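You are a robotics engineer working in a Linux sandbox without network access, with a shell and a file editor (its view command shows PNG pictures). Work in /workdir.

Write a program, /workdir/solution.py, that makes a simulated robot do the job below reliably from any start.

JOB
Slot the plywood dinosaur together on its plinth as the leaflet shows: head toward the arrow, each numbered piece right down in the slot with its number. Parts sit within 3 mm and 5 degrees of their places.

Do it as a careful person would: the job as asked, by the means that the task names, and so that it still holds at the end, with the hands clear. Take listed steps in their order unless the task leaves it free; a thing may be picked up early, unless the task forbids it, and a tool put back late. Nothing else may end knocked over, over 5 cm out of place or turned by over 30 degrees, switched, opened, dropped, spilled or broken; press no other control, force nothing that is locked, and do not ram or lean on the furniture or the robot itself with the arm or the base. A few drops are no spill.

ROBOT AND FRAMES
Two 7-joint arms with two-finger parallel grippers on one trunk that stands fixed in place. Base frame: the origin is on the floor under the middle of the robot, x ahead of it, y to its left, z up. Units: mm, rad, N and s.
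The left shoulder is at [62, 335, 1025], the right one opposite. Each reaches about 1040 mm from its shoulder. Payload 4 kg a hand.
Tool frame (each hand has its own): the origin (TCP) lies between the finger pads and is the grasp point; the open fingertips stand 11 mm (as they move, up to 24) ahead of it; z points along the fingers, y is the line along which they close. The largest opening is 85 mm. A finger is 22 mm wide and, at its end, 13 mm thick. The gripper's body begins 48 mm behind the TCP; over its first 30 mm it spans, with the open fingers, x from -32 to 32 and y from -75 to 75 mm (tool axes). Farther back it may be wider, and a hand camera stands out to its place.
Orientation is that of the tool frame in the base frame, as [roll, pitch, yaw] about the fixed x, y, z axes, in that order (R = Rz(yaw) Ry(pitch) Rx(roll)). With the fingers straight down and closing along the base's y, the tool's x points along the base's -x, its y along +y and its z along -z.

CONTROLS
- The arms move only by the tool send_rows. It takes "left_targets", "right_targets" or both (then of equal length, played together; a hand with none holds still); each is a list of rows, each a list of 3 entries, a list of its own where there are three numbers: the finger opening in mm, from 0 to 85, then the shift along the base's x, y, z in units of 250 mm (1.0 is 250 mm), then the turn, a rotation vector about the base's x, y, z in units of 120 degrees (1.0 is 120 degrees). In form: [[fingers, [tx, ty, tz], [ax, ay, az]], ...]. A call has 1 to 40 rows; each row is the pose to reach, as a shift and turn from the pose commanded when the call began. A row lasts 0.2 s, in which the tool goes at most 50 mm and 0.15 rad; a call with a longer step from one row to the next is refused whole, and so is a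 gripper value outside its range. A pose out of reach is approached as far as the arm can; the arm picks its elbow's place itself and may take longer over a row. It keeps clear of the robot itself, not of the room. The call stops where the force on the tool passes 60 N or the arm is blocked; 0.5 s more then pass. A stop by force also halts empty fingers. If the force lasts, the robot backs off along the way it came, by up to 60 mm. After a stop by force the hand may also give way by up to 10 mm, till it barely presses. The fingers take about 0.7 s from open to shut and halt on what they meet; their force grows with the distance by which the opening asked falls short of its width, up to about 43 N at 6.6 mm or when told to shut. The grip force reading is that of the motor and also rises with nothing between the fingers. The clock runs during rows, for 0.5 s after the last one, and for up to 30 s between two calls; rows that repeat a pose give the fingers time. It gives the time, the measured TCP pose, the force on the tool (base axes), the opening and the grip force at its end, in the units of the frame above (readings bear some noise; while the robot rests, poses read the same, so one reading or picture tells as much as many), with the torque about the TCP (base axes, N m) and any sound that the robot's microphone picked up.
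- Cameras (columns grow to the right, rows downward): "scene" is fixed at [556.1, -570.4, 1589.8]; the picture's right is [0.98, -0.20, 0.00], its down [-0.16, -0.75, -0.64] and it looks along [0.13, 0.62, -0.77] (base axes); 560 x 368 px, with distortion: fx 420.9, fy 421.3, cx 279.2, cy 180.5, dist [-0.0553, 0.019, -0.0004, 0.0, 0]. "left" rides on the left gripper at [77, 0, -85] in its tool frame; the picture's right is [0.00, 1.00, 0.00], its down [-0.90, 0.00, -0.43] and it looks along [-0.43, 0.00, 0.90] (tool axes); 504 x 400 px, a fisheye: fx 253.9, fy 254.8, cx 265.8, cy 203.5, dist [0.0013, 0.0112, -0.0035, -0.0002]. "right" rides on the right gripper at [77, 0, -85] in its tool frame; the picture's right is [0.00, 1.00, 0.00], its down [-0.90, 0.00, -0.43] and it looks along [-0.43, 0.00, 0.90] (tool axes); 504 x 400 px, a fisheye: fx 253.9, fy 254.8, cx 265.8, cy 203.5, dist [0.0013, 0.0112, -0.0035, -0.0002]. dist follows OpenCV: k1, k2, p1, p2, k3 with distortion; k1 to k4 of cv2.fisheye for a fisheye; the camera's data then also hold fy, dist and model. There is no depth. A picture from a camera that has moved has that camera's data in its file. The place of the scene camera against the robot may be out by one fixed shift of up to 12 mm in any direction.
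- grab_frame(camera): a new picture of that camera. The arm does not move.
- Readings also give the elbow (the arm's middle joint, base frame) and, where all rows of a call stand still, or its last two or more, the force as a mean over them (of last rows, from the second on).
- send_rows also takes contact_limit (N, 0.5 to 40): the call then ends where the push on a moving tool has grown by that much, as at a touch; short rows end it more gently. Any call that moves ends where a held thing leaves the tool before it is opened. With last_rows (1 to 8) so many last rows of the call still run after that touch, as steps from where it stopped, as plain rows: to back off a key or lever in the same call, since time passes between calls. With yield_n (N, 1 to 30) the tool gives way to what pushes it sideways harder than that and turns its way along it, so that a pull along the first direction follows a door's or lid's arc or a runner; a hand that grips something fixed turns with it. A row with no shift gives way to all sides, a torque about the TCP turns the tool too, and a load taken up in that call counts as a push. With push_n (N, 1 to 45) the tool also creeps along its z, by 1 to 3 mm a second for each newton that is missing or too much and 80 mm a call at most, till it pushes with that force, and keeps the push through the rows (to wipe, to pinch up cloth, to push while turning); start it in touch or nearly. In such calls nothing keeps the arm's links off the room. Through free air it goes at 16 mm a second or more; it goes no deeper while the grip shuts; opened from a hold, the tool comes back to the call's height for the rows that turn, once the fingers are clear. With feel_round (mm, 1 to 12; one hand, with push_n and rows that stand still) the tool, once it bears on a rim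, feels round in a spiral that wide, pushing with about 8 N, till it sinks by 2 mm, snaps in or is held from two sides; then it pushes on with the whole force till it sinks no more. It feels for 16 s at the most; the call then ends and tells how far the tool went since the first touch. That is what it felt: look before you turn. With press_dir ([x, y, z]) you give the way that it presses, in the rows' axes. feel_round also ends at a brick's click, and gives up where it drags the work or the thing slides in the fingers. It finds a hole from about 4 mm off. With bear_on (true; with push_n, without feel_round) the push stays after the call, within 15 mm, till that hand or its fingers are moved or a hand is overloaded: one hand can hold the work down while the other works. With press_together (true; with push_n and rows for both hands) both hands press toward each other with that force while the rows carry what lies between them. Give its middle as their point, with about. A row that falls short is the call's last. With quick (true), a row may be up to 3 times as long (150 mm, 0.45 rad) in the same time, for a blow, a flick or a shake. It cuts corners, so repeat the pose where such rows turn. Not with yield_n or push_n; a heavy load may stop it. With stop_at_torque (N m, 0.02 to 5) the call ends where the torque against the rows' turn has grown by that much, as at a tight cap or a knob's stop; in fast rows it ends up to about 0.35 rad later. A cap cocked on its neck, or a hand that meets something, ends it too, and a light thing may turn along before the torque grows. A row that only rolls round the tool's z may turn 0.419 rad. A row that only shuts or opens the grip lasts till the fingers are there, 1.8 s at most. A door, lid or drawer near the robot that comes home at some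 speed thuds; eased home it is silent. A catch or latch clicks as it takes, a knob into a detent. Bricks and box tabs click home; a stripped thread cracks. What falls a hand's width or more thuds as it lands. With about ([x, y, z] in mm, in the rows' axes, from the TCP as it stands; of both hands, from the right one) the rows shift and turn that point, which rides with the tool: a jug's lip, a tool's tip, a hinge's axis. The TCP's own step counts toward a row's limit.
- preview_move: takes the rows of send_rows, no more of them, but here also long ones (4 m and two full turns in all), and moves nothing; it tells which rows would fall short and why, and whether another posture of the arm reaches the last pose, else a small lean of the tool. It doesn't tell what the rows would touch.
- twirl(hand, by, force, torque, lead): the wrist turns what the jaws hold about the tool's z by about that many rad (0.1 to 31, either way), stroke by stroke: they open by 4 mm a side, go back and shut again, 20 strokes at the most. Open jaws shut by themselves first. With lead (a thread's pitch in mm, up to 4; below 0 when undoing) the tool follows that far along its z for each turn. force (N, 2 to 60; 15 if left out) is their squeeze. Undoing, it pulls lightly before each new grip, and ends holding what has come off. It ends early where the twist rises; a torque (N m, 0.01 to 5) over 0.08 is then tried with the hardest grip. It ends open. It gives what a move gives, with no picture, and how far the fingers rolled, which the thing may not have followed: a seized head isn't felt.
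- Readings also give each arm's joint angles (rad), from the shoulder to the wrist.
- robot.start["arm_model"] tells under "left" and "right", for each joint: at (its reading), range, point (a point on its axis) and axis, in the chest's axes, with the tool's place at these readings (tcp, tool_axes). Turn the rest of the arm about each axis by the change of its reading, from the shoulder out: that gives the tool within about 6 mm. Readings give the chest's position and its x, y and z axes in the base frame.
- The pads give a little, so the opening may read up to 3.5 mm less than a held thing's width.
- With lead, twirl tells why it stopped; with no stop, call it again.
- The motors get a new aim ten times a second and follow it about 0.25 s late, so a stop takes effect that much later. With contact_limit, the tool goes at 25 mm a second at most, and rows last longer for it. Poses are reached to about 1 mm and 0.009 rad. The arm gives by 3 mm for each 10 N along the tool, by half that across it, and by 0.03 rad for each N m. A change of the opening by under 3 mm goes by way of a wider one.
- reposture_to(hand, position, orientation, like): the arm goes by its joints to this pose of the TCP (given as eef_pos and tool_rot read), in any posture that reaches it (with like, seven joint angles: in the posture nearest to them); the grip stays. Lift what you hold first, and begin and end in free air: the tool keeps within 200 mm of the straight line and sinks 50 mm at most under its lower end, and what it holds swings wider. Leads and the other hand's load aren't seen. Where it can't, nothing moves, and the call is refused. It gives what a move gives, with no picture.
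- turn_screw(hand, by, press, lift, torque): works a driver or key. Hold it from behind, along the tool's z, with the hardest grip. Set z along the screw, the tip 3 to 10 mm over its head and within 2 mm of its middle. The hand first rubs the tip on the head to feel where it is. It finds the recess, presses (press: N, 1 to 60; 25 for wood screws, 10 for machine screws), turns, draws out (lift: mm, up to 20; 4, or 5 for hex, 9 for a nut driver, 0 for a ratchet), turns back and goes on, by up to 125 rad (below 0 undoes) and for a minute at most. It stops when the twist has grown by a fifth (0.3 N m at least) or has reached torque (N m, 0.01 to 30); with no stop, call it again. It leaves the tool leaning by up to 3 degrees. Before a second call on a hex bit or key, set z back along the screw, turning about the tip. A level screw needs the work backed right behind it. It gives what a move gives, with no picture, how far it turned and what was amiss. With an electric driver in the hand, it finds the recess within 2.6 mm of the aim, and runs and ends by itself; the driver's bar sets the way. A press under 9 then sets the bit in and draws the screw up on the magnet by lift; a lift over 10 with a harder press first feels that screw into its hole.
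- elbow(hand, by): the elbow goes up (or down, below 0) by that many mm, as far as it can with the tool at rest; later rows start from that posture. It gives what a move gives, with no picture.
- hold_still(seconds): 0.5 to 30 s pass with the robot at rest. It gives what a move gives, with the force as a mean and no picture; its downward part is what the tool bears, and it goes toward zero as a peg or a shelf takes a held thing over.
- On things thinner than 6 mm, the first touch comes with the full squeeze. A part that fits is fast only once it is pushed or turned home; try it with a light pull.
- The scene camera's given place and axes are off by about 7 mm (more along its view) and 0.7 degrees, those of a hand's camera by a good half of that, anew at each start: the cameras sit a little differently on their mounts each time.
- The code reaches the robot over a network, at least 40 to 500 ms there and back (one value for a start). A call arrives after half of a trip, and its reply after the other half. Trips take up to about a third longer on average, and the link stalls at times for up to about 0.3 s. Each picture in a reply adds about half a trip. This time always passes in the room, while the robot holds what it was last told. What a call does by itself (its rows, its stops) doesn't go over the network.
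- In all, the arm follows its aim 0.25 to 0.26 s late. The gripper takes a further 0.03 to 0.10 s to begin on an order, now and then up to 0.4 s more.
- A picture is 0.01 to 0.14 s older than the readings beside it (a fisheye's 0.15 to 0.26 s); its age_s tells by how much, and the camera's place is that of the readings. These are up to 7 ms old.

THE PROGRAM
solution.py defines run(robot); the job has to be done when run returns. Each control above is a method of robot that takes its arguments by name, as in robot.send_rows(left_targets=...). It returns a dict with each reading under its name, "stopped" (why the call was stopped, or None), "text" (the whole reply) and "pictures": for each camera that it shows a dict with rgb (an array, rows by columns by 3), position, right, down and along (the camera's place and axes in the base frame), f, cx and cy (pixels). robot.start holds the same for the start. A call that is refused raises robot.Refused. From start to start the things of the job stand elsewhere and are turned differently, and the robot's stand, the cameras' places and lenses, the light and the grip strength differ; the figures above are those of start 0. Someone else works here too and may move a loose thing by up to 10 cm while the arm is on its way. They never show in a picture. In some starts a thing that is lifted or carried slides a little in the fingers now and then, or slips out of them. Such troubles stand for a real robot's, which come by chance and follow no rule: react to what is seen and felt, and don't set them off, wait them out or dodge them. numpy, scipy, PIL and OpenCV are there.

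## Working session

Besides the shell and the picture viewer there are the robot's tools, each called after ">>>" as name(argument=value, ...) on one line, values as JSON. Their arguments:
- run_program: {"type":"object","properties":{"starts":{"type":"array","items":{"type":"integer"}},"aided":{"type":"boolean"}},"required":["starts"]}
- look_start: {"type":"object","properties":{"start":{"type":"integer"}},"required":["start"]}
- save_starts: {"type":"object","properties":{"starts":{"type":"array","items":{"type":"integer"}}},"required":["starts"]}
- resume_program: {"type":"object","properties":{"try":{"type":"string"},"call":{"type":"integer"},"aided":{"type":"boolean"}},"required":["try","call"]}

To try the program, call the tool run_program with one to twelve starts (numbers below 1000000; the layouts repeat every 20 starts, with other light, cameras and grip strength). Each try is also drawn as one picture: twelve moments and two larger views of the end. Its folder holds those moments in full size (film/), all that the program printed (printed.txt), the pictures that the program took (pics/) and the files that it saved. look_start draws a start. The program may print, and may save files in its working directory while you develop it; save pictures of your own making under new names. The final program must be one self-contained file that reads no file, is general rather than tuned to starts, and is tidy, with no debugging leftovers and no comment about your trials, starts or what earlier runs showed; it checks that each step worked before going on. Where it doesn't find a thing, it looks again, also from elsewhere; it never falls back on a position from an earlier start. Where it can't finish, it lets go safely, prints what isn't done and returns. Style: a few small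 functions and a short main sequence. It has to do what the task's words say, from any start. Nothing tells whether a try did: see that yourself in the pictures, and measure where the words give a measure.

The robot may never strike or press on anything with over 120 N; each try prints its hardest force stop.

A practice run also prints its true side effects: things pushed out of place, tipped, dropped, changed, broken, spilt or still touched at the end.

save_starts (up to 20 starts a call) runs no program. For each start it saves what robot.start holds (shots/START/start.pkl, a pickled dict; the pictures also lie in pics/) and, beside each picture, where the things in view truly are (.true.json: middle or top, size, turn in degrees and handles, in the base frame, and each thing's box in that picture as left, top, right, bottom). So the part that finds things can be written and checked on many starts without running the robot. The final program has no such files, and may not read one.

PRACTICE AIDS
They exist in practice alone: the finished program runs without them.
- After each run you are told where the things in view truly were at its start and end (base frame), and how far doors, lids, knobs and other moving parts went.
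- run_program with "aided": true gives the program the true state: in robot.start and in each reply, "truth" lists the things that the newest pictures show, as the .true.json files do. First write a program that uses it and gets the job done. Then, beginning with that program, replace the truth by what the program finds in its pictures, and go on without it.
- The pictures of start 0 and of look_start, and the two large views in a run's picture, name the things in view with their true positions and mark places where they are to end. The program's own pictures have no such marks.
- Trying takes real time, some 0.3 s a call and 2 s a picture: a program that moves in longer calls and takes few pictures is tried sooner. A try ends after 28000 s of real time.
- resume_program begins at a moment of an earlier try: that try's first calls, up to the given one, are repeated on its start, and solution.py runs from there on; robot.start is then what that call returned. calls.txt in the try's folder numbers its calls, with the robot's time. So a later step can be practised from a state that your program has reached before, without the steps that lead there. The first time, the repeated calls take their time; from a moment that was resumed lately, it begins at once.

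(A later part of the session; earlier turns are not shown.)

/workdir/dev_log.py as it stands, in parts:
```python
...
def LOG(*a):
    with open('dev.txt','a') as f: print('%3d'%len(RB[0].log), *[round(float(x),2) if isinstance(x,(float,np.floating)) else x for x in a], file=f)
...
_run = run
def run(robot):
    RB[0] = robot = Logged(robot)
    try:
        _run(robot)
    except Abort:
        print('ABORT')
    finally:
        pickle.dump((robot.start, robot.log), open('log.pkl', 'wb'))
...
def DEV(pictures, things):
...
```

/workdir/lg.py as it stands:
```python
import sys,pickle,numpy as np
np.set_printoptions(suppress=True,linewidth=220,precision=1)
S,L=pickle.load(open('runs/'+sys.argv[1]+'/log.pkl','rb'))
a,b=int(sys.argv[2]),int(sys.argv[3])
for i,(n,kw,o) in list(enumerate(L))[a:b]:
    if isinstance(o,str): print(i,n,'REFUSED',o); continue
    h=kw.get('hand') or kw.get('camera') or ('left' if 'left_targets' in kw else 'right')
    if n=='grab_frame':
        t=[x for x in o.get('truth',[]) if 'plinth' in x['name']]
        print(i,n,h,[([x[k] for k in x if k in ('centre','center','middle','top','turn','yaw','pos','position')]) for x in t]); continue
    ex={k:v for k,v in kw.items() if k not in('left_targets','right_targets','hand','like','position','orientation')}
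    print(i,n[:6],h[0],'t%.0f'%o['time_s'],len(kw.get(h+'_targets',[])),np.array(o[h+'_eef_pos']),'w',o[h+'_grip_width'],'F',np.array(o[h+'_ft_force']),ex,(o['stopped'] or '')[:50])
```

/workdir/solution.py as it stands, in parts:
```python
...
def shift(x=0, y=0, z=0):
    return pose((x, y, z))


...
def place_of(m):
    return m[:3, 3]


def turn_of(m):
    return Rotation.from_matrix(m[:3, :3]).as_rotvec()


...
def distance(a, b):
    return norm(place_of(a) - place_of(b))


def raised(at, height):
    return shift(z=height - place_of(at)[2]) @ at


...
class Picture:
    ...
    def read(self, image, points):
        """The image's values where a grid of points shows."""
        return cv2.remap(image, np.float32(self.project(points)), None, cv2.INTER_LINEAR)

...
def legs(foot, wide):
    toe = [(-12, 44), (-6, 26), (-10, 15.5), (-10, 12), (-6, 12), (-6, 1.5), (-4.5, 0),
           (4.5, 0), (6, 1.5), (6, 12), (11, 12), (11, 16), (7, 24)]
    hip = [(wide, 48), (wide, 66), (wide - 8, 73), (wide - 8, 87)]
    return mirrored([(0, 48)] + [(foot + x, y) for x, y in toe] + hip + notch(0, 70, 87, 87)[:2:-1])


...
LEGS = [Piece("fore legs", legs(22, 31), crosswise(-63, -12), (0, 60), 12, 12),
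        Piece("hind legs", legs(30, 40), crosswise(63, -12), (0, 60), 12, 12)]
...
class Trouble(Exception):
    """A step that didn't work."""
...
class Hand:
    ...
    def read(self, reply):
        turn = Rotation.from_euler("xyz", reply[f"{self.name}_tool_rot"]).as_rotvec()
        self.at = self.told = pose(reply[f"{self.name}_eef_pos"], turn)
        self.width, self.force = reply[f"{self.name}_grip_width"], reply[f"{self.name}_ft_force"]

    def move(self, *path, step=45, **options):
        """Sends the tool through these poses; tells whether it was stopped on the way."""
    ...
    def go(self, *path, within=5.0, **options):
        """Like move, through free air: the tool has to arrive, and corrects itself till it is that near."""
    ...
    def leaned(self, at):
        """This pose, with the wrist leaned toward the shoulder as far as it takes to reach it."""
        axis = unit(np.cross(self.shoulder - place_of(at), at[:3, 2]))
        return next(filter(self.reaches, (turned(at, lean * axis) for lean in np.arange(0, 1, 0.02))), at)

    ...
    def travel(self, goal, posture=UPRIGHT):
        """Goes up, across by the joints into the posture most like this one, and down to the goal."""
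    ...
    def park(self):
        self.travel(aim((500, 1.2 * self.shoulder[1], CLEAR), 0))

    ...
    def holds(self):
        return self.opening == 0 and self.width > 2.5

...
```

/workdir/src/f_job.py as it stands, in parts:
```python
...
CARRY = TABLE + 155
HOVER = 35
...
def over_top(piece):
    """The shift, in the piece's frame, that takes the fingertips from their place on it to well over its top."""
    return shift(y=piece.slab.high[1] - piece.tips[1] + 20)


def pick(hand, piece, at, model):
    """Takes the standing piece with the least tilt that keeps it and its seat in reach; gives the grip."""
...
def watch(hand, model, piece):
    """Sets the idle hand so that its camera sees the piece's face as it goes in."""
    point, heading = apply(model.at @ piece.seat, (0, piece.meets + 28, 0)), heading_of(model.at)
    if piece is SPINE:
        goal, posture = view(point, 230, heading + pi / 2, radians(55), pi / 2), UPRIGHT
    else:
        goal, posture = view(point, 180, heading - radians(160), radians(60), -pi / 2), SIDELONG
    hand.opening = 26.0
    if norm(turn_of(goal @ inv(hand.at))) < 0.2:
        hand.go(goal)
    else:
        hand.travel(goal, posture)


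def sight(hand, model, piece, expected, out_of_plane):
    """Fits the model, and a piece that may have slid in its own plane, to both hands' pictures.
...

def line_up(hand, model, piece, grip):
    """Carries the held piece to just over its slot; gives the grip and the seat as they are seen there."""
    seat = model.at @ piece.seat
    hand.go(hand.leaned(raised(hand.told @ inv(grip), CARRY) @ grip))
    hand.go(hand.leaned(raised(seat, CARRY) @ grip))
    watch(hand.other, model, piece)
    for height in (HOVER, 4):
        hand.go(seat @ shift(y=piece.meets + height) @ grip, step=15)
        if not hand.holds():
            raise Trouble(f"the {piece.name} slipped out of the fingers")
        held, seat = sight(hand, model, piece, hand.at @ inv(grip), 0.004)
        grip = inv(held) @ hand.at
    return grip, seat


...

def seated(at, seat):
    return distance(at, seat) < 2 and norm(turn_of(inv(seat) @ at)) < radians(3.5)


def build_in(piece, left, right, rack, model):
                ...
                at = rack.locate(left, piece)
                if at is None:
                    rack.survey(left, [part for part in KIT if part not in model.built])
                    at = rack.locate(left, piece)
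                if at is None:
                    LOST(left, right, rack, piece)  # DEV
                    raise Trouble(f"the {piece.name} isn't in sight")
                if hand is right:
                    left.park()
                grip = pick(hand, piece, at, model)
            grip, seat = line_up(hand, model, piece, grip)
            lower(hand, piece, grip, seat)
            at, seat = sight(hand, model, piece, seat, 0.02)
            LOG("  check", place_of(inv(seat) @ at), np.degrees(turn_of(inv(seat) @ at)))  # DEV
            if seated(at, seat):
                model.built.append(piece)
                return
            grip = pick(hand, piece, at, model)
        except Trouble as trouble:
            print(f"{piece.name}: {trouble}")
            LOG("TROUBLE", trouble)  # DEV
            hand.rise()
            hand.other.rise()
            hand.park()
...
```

```bash
cd /workdir && grep -v "survey\|step" runs/012_start0/dev.txt | cut -c1-200; grep -h -A1 "STOP\|TROUBLE\|blocked\|REFUSED" runs/012_start[128]/dev.txt | cut -c1-220
```

```text
  4 rack [668. 175. 754.] 0.0
  7 plinth 0.61 [695.41 -89.58 758.  ] 153.75
  9   still there 0.67 [695.07 -90.38 749.  ]
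 11    STOP stopped in row 6 (right hand): the force on the tool changed by as much as was asked; the commanded pose now l
 17 plinth 0.51 [ 664.75 -188.61  758.  ] 154.44
 19   still there 0.67 [ 664.13 -189.1   749.  ]
 21    STOP stopped in row 5 (right hand): the force on the tool changed by as much as was asked; the commanded pose now l
 24    STOP stopped in row 3 (right hand): the held thing left the tool; the commanded pose is now the measured one
 28 plinth 0.51 [ 626.98 -148.35  758.  ] 154.51
 30   still there 0.76 [ 626.66 -147.81  749.  ]
 38 plinth 0.53 [ 636.19 -236.35  758.  ] -156.61
 40   still there 0.66 [ 636.94 -236.26  749.  ]
 42    STOP stopped in row 6 (right hand): the force on the tool changed by as much as was asked; the commanded pose now l
 48 plinth 0.51 [ 622.84 -147.88  758.  ] -157.13
 50   still there 0.48 [ 625.85 -148.06  749.  ]
 58 plinth 0.51 [ 644.83 -177.35  758.  ] -138.17
 60   still there 0.68 [ 645.44 -176.64  749.  ]
 62    STOP stopped in row 6 (right hand): the force on the tool changed by as much as was asked; the commanded pose now l
 68 plinth 0.51 [ 625.48 -145.92  758.  ] -139.12
 70   still there 0.5 [ 627.44 -146.05  749.  ]
 78 plinth 0.52 [ 630.09 -151.86  758.  ] -134.56
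 80   still there 0.67 [ 631.68 -151.49  749.  ]
 82    STOP stopped in row 5 (right hand): the force on the tool changed by as much as was asked; the commanded pose now l
 88 plinth 0.52 [ 620.64 -111.73  758.  ] -134.46
103 calibrate 0.62 [ 623.73 -112.25  757.84] [ 2.19 -1.86  5.36  3.4   1.51 -2.31]
120 calibrate 0.69 [ 623.36 -112.3   758.64] [-0.26  0.59 -1.65  9.52  5.06 -7.01]
124 rack [673.11 174.31 754.  ] 0.01
138 fore legs
142   stands 0.56 [754.95 178.86 746.08]
147   picked fore legs 6.0 [ 0.35 -1.05 -1.18] [ 0. 25.  0.]
155   sight [0.52] 0.79 off [0.04 0.57 0.28] [-0.21  0.14 -0.17] model [0.71 1.3  0.11]
158   sight [0.54] 0.7 off [-0.21  0.22  0.19] [-0.12  0.09 -0.11] model [-0.48 -0.33  0.13]
165   sight [0.48] 0.75 off [0.13 0.28 0.2 ] [-0.13  0.05 -0.02] model [ 0.07  0.17 -0.02]
165   check [0.1  0.29 0.13] [-0.13 -0.09 -0.01]
165 hind legs
169   stands 0.59 [754.51  66.88 746.21]
174   picked hind legs 6.0 [-0.72  0.78 -0.2 ] [ 0. 35.  0.]
181   sight [0.58 0.52] 0.58 off [-1.02  1.14  0.16] [ 0.04  0.02 -0.24] model [-0.66 -1.72  0.17]
184   sight [0.57 0.45] 0.53 off [-0.11 -0.59  0.19] [-0.01  0.04  0.11] model [ 0.44  0.   -0.05]
191   sight [0.56 0.43] 0.67 off [-0.39  0.27  0.53] [-0.45  0.04  0.16] model [ 0.52 -0.05 -0.08]
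191   check [-0.32  0.36  0.02] [-0.46  0.06  0.17]
191 spine
195   stands 0.91 [642.35 175.86 746.78]
202   picked spine 6.1 [ 0.21 -0.03 -0.3 ] [ 0. 25.  0.]
210   sight [0.56 0.64 0.62] 0.61 off [0.12 0.43 0.  ] [ 0.01 -0.2   0.17] model [-0.03  0.84 -0.21]
213   sight [0.54 0.63 0.64] 0.61 off [0.08 0.18 0.05] [-0.05 -0.07 -0.03] model [-0.25  0.44 -0.11]
224   sight [0.58 0.62 0.61] 0.7 off [0.17 0.52 0.1 ] [ 0.   -0.32  0.3 ] model [ 0.24  0.21 -0.2 ]
224   check [-0.08  0.57  0.41] [ 0.02 -0.4   0.12]
224 shoulder rib (3)
228   stands 0.85 [586.12  58.99 746.05]
233   picked shoulder rib (3) 6.1 [ 0.78 -0.62 -0.27] [ 0. 20.  0.]
237    STOP stopped in row 4 (right hand): the arm was blocked (hand on the other arm); the commanded pose is now the meas
237 TROUBLE the right hand was stopped on its way
245 plinth 0.56 [ 623.88 -112.    758.  ] -134.59
253   sight [0.47 0.63 0.48 0.74] 0.77 off [-0.26 -2.62 -0.03] [-0.02  0.09 -0.05] model [1.34 0.65 0.37]
256   sight [0.47 0.53 0.48 0.7 ] 0.87 off [ 0.03  0.03 -0.03] [-0.02  0.11 -0.04] model [ 0.12 -0.14  0.12]
270   sight [0.44 0.48 0.48 0.69] 0.72 off [-0.43  0.33 -0.36] [ 0.32  0.01 -0.26] model [-0.06 -0.03 -0.  ]
270   check [-0.25  0.3  -0.28] [ 0.3  -0.1  -0.43]
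270 chest rib (4)
274   stands 0.82 [697.81 297.3  746.09]
279   picked chest rib (4) 6.1 [ 1.2  -0.71  0.5 ] [ 0. 20.  0.]
286   sight [0.54 0.43 0.46 0.67 0.68] 0.76 off [-0.34  0.58 -0.06] [ 0.    0.12 -0.25] model [-0.21 -0.15  0.04]
289   sight [0.54 0.39 0.46 0.64 0.49] 0.82 off [ 0.97  0.15 -0.05] [-0.    0.07  0.19] model [-0.5   0.39 -0.25]
300   sight [0.54 0.42 0.45 0.67 0.53] 0.7 off [-0.57  0.23  0.14] [-0.08 -0.19 -0.24] model [-0.07 -0.37  0.09]
300   check [-0.21  0.12  0.19] [-0.13 -0.15 -0.28]
300 belly rib (5)
304   stands 0.86 [698.93  60.87 746.3 ]
309   picked belly rib (5) 6.1 [-0.42  0.4   0.51] [ 0. 20.  0.]
316   sight [0.54 0.29 0.44 0.67 0.16 0.66] 0.72 off [-0.89  0.29  0.23] [-0.04  0.11 -0.15] model [-0.41 -0.26  0.04]
319   sight [0.51 0.37 0.45 0.66 0.2  0.62] 0.77 off [0.19 0.13 0.11] [0.02 0.01 0.12] model [-0.13 -0.07  0.11]
331   sight [0.46 0.42 0.44 0.65 0.28 0.48] 0.7 off [0.43 0.22 0.15] [-0.01 -0.15 -0.08] model [0.21 0.09 0.11]
331   check [-0.05  0.02 -0.04] [-0.15 -0.23 -0.12]
331 flank rib (6)
335   stands 0.9 [586.34 297.41 746.35]
340   picked flank rib (6) 5.6 [0.2  0.2  0.63] [ 0. 20.  0.]
347   sight [0.47 0.44 0.5  0.7  0.24 0.27 0.64] 0.84 off [0.07 0.33 0.02] [-0.01  0.11 -0.14] model [ 0.61 -0.13  0.11]
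350   sight [0.46 0.39 0.47 0.64 0.23 0.23 0.54] 0.69 off [-0.34  0.21  0.01] [ 0.02  0.07 -0.04] model [-0.23 -0.32  0.05]
361   sight [0.42 0.43 0.47 0.64 0.23 0.37 0.65] 0.58 off [-0.43  0.22  0.15] [-0.22  0.03 -0.36] model [0.1  0.06 0.06]
361   check [-0.46  0.15  0.  ] [-0.16  0.01 -0.39]
361 loin rib (7)
365   stands 0.86 [586.71 205.06 746.32]
370   picked loin rib (7) 6.3 [ 0.76 -0.34  0.03] [ 0. 20.  0.]
377   sight [0.47 0.37 0.52 0.63 0.21 0.24 0.52 0.46] 0.84 off [-0.6   0.46  0.04] [-0.02  0.02  0.11] model [-0.25 -0.36 -0.24]
380   sight [0.42 0.39 0.5  0.6  0.14 0.24 0.43 0.43] 0.7 off [-0.07 -0.01  0.05] [-0.03 -0.02 -0.73] model [0.12 0.01 0.07]
390   sight [0.44 0.4  0.45 0.64 0.25 0.28 0.53 0.53] 0.62 off [ 0.17 -0.06  0.28] [-0.26  0.04 -0.11] model [-0.08  0.05 -0.04]
390   check [ 0.02 -0.1   0.32] [-0.19 -0.04 -0.18]
390 large tail bone (8)
394   stands 0.86 [698.71 207.   745.94]
399   picked large tail bone (8) 6.2 [1.04 0.09 1.37] [ 0. 20.  0.]
406   sight [0.47 0.45 0.47 0.61 0.33 0.07 0.38 0.38 0.37] 0.84 off [0.27 0.98 0.01] [-0.03  0.05  0.06] model [0.47 0.52 0.18]
409   sight [0.44 0.52 0.41 0.59 0.37 0.28 0.42 0.48 0.31] 0.66 off [-0.54 -0.12 -0.04] [ 0.    0.02 -0.72] model [ 0.15 -0.67  0.06]
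420   sight [0.44 0.56 0.45 0.59 0.4  0.08 0.43 0.4  0.43] 0.57 off [-0.61  0.59  0.04] [-0.19  0.   -0.51] model [-0.11  0.16  0.16]
420   check [-0.46  0.25  0.09] [-0.08  0.13 -0.42]
420 small tail bone (9)
424   stands 0.7 [587.07 132.85 746.13]
429   picked small tail bone (9) 6.0 [0.7  0.12 0.03] [ 0. 20.  0.]
436   sight [0.43 0.51 0.45 0.59 0.29 0.22 0.4  0.43 0.39 0.55] 0.82 off [-0.18  1.33  0.08] [-0.02 -0.01  0.14] model [-0.19 -0.35  0.09]
439   sight [0.45 0.35 0.44 0.57 0.4  0.29 0.39 0.41 0.44 0.55] 0.63 off [-0.79 -0.33 -0.  ] [-0.   -0.   -1.03] model [ 0.42 -0.32 -0.06]
450   sight [0.43 0.41 0.48 0.59 0.38 0.35 0.44 0.37 0.41 0.56] 0.48 off [ 0.38  0.28 -0.4 ] [ 0.58  0.03 -0.63] model [ 0.13  0.04 -0.11]
450   check [-0.4   0.39 -0.41] [ 0.58 -0.41 -0.92]
450 frill (2)
454   stands 0.79 [754.34 293.48 746.08]
459   picked frill (2) 6.1 [ 0.69  0.08 -0.5 ] [ 0. 25.  0.]
466   sight [0.33 0.56 0.25 0.58 0.35 0.36 0.38 0.36 0.37 0.23 0.3 ] 0.68 off [0.37 1.   0.03] [-0.07  0.11  0.08] model [-0.79  2.05  0.19]
469   sight [0.37 0.58 0.3  0.51 0.36 0.37 0.39 0.37 0.39 0.21 0.32] 0.8 off [-0.25  0.08  0.03] [-0.07  0.12 -0.21] model [ 0.04 -0.24  0.2 ]
483   sight [0.33 0.51 0.27 0.37 0.37 0.36 0.36 0.36 0.38 0.25 0.33] 0.77 off [-0.12  0.66 -0.14] [ 0.31 -0.39 -0.98] model [-0.27  0.44 -0.11]
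483   check [-0.18  0.62  0.1 ] [ 0.23 -0.47 -0.6 ]
483 horns (1)
487   stands 0.89 [698.77 146.92 746.26]
492   picked horns (1) 5.9 [-0.63  0.2  -0.94] [ 0. 20.  0.]
499   sight [0.34 0.44 0.3  0.4  0.4  0.38 0.41 0.43 0.02 0.22 0.25 0.75] 0.65 off [0.33 1.12 0.21] [-0.03 -0.05 -0.07] model [ 0.01 -0.15 -0.43]
502   sight [0.35 0.45 0.38 0.37 0.39 0.39 0.43 0.43 0.12 0.26 0.25 0.72] 0.53 off [ 0.42 -0.3   0.17] [-0.01 -0.04 -0.02] model [-0.28  0.24 -0.09]
512   sight [0.35 0.42 0.29 0.43 0.38 0.38 0.4  0.43 0.04 0.25 0.24 0.69] 0.65 off [0.4  0.64 0.17] [-0.06 -0.19 -0.29] model [ 0.27  0.11 -0.08]
512   check [ 0.4   0.85 -0.1 ] [ 0.01 -0.21 -0.13]
 11    STOP stopped in row 6 (right hand): the force on the tool changed by as much as was asked; the commanded pose now l
 14    STOP stopped in row 3 (right hand): the held thing left the tool; the commanded pose is now the measured one
 18 plinth 0.51 [ 630.76 -255.02  758.  ] -44.29
--
 32    STOP stopped in row 6 (right hand): the force on the tool changed by as much as was asked; the commanded pose now l
 38 plinth 0.51 [ 625.22 -255.11  758.  ] -96.42
--
 52    STOP stopped in row 6 (right hand): the force on the tool changed by as much as was asked; the commanded pose now l
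 58 plinth 0.52 [ 628.6  -251.29  758.  ] -125.74
--
 72    STOP stopped in row 6 (right hand): the force on the tool changed by as much as was asked; the commanded pose now l
 78 plinth 0.52 [ 622.37 -220.87  758.  ] -129.35
--
228    STOP stopped in row 2 (right hand): the arm was blocked (hand on the other arm); the commanded pose is now the meas
228 TROUBLE the right hand was stopped on its way
237 plinth 0.55 [ 627.15 -224.46  758.  ] -129.66
--
 11    STOP stopped in row 5 (right hand): the force on the tool changed by as much as was asked; the commanded pose now l
 17 plinth 0.58 [632.34 -94.34 758.  ] 62.36
--
 31    STOP stopped in row 5 (right hand): the force on the tool changed by as much as was asked; the commanded pose now l
 38 plinth 0.6 [630.78 -95.56 758.  ] 110.2
--
 52    STOP stopped in row 5 (right hand): the force on the tool changed by as much as was asked; the commanded pose now l
 58 plinth 0.59 [630.77 -98.32 758.  ] 161.73
--
 72    STOP stopped in row 5 (right hand): the force on the tool changed by as much as was asked; the commanded pose now l
 78 plinth 0.6 [634.76 -96.36 758.  ] -146.67
--
 92    STOP stopped in row 7 (right hand): the force on the tool changed by as much as was asked; the commanded pose now l
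 99 plinth 0.61 [627.3  -62.45 758.  ] -134.38
--
200    blocked 5.0 [ 0.63 10.04 -0.15] [-2.8, 1.0, 6.1]
200 TROUBLE the hind legs didn't enter its slot
205 plinth 0.52 [626.26 -61.41 758.  ] -134.18
--
269    STOP stopped in row 4 (right hand): the arm was blocked (hand on the other arm); the commanded pose is now the meas
269 TROUBLE the right hand was stopped on its way
273    STOP stopped in row 3 (right hand): the arm was blocked (hand on the other arm); the commanded pose is now the meas
--
 10    STOP stopped in row 5 (right hand): the force on the tool changed by as much as was asked; the commanded pose now l
 16 plinth 0.58 [632.37 -99.49 758.  ] 64.99
--
 31    STOP stopped in row 5 (right hand): the force on the tool changed by as much as was asked; the commanded pose now l
 37 plinth 0.59 [ 632.02 -100.48  758.  ] 114.44
--
 51    STOP stopped in row 6 (right hand): the force on the tool changed by as much as was asked; the commanded pose now l
 57 plinth 0.58 [ 628.37 -103.73  758.  ] 162.86
--
 71    STOP stopped in row 6 (right hand): the force on the tool changed by as much as was asked; the commanded pose now l
 77 plinth 0.59 [ 631.98 -101.96  758.  ] -147.53
--
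 91    STOP stopped in row 6 (right hand): the force on the tool changed by as much as was asked; the commanded pose now l
 97 plinth 0.57 [626.99 -69.47 758.  ] -134.93
--
223    REFUSED reposture_to it found no way there; nothing moved
```

```bash
cd /workdir && sed -n '/hind legs$/,/spine$/p' runs/012_start2/dev.txt | cut -c1-150; sed -n '/large tail bone (8)$/,/horns (1)$/p' runs/012_start1/dev.txt | grep -v sight | cut -c1-150; python lg.py 012_start8 214 224
```

```text
178 hind legs
182   stands 0.61 [754.69 117.05 746.28]
187   picked hind legs 5.9 [-0.07 -0.22  0.44] [ 0. 30.  0.]
194   sight [0.65 0.55] 0.6 off [0.02 1.11 0.12] [-0.05  0.04  0.36] model [ 0.19 -0.19 -0.06]
197   sight [0.62 0.46] 0.58 off [-0.06 -0.35  0.08] [-0.04  0.   -0.13] model [-0.07 -0.06 -0.05]
198    step 15.0 [-0.78 14.68  0.67] [-0.4, -0.1, -0.6]
199    step 10.0 [ 0.31 11.1   0.05] [-0.4, -0.5, 0.4]
200    blocked 5.0 [ 0.63 10.04 -0.15] [-2.8, 1.0, 6.1]
200 TROUBLE the hind legs didn't enter its slot
205 plinth 0.52 [626.26 -61.41 758.  ] -134.18
213   sight [0.66 0.56] 0.59 off [ 0.04 -0.26  0.01] [-0.02 -0.05  0.09] model [0.3  0.06 0.23]
216   sight [0.65 0.47] 0.59 off [0.3  0.29 0.06] [-0.08 -0.   -0.11] model [-0.1   0.06  0.17]
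217    step 15.0 [-0.45 15.43 -0.31] [-0.6, -0.5, -0.3]
218    step 10.0 [-0.38 10.13 -0.38] [-0.4, -0.1, -0.9]
219    step 5.0 [ 0.33  5.11 -0.31] [0.2, -0.7, -0.6]
223   sight [0.63 0.48] 0.7 off [-0.28  0.52  0.32] [-0.38  0.01  0.24] model [ 0.23 -0.08 -0.02]
223   check [-0.2   0.56  0.09] [-0.4   0.01  0.24]
223 spine
378 large tail bone (8)
382   stands 0.84 [698.47 106.41 746.08]
387   picked large tail bone (8) 6.1 [-0.06  0.65  0.72] [ 0. 25.  0.]
398    step 35.6 [-0.49 35.45  0.79] [-0.1, -0.1, -0.3]
399    step 30.7 [ 0.17 31.05 -0.29] [0.0, 0.3, 0.0]
400    step 25.8 [ 0.12 25.25  0.12] [0.9, -0.1, 0.2]
401    step 20.9 [-0.63 20.75  0.48] [-0.1, -0.5, -0.5]
402    step 16.0 [ 0.34 15.5   0.21] [-0.6, -0.2, 0.0]
403    step 11.1 [ 0.47 11.5   0.23] [0.5, -1.1, -0.1]
407   check [-0.36  0.07 -0.12] [ 0.09 -0.18 -0.81]
407 small tail bone (9)
411   stands 0.75 [586.83  32.34 746.03]
416   picked small tail bone (9) 6.0 [-0.46 -0.49  0.22] [ 0. 25.  0.]
427    step 31.5 [-0.01 31.69 -0.26] [0.2, -0.6, -0.2]
428    step 26.7 [-0.06 25.99 -0.11] [-0.2, -0.3, 0.5]
429    step 21.9 [ 0.54 22.07  0.21] [-0.6, -1.1, -0.2]
430    step 17.1 [ 0.52 16.99  0.02] [-0.2, 0.3, -0.5]
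431    step 12.3 [-0.56 11.69  0.64] [-0.1, -0.2, 0.1]
432    step 7.5 [ 0.12  7.36 -0.63] [-0.2, -0.4, 0.0]
436   check [-0.6   0.44  0.1 ] [-0.3   0.17 -0.99]
436 frill (2)
440   stands 0.74 [754.45 192.53 746.14]
445   picked frill (2) 5.9 [ 0.57 -0.55  0.52] [ 0. 20.  0.]
456    step 32.5 [-0.35 32.44  0.04] [0.1, 0.0, -0.4]
457    step 27.8 [-0.62 27.52 -0.79] [-0.5, 0.5, 0.5]
458    step 23.1 [-0.12 23.4   0.4 ] [0.2, 0.5, -0.2]
459    step 18.4 [ 0.64 18.16 -0.55] [0.4, 0.2, 0.2]
460    step 13.7 [-0.34 14.23  0.94] [0.5, 0.5, 0.4]
461    step 13.7 [ 0.3  13.7  -0.14] [0.5, 0.1, 0.5]
462    step 9.0 [0.2  8.73 0.09] [0.5, 0.1, -0.5]
466   check [-0.09  0.48  0.37] [-0.22 -0.   -0.18]
466 horns (1)
214 send_r r t420 6 [642.4 213.3 832.7] w 26.2 F [-0.2  0.6  0. ] {} 
215 send_r r t421 2 [644.5 213.5 841.1] w 26.2 F [-0.6 -0.3 -0.2] {} 
216 send_r r t424 8 [645.6 212.7 794.4] w 26.2 F [-0.4 -0.1  0. ] {'contact_limit': 8} 
217 send_r r t425 2 [644.1 213.6 792.7] w 26.2 F [-0.1 -1.2 -0.2] {'contact_limit': 8} 
218 send_r r t426 2 [643.4 213.9 791.5] w 5.9 F [-0.3  0.8  0.2] {} 
219 send_r r t427 3 [643.1 214.4 806.6] w 5.9 F [ 1.1  0.4 -0.1] {} 
220 send_r r t430 4 [643.9 216.5 940.2] w 5.9 F [ 1.4  0.6 -0.4] {} 
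221 send_r r t432 8 [619.1 -82.2 941.5] w 5.9 F [ 0.6  0.5 -1. ] {} 
222 reposture_to REFUSED it found no way there; nothing moved
```

```bash
cd /workdir && python - <<'EOF'
p='src/f_job.py'; s=open(p).read()
s=s.replace('''    if norm(turn_of(goal @ inv(hand.at))) < 0.2:
        hand.go(goal)
    else:
        hand.travel(goal, posture)
''','''    if norm(turn_of(goal @ inv(hand.at))) > 0.2:
        hand.travel(goal @ shift(z=-80), posture)
    if distance(hand.at, goal) > 8:
        hand.go(goal)
''')
a=s.index('def line_up'); b=s.index('def seated')
s=s[:a]+'''def carry(hand, model, piece, grip):
    hand.go(hand.leaned(raised(hand.told @ inv(grip), CARRY) @ grip))
    hand.go(hand.leaned(raised(model.at @ piece.seat, CARRY) @ grip))


def lower(hand, piece, grip, seat):
    """Lowers the piece in short steps, keeping it in line, till the slots guide it; tells whether it went in."""
    for height in np.linspace(piece.meets + 3, piece.enters - 7, 3 if piece in LEGS else 6):
        for _ in range(6):
            if hand.move(seat @ shift(y=height) @ grip) or hand.force[2] > 5:
                LOG("   blocked", height, place_of(inv(seat) @ hand.at @ inv(grip)), hand.force)  # DEV
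                return False
            across, _, along = place_of(inv(seat) @ hand.at @ inv(grip))
            LOG("   step", round(height, 1), place_of(inv(seat) @ hand.at @ inv(grip)), hand.force)  # DEV
            if max(abs(across), abs(along)) < 0.8 or height < piece.enters - 5:
                break
    return True


def insert(hand, model, piece, grip):
    """Lines the held piece up by sight, lowers it and lets it slide home; gives its pose and its seat.

    It is never pressed down: a push on the head or the tail would lever the spine out of the legs.
    """
    seat = model.at @ piece.seat
    for _ in range(4):
        for height in (HOVER, 4):
            hand.go(seat @ shift(y=piece.meets + height) @ grip, step=15)
            if not hand.holds():
                raise Trouble(f"the {piece.name} slipped out of the fingers")
            held, seat = sight(hand, model, piece, hand.at @ inv(grip), 0.004)
            grip = inv(held) @ hand.at
        if lower(hand, piece, grip, seat):
            hand.grip(9.5)
            hand.go(shift(z=8) @ hand.told @ inv(grip) @ over_top(piece) @ grip, step=12)
            return sight(hand, model, piece, seat, 0.02)
    raise Trouble(f"the {piece.name} didn't enter its slot")


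'''+s[b:]
s=s.replace('''                    left.park()
                grip = pick(hand, piece, at, model)
            grip, seat = line_up(hand, model, piece, grip)
            lower(hand, piece, grip, seat)
            at, seat = sight(hand, model, piece, seat, 0.02)
''','''                    left.park()
                else:
                    watch(right, model, piece)
                grip = pick(hand, piece, at, model)
            carry(hand, model, piece, grip)
            watch(hand.other, model, piece)
            at, seat = insert(hand, model, piece, grip)
''')
open(p,'w').write(s)
p='dev_log.py'; s=open(p).read()
s=s.replace('''    try:
        _run(robot)
''','''    try:
        _run(robot)
        robot.grab_frame(camera='scene')
''')
open(p,'w').write(s)
EOF
cat src/*.py dev_log.py > solution.py
```

```text
(no output)
```

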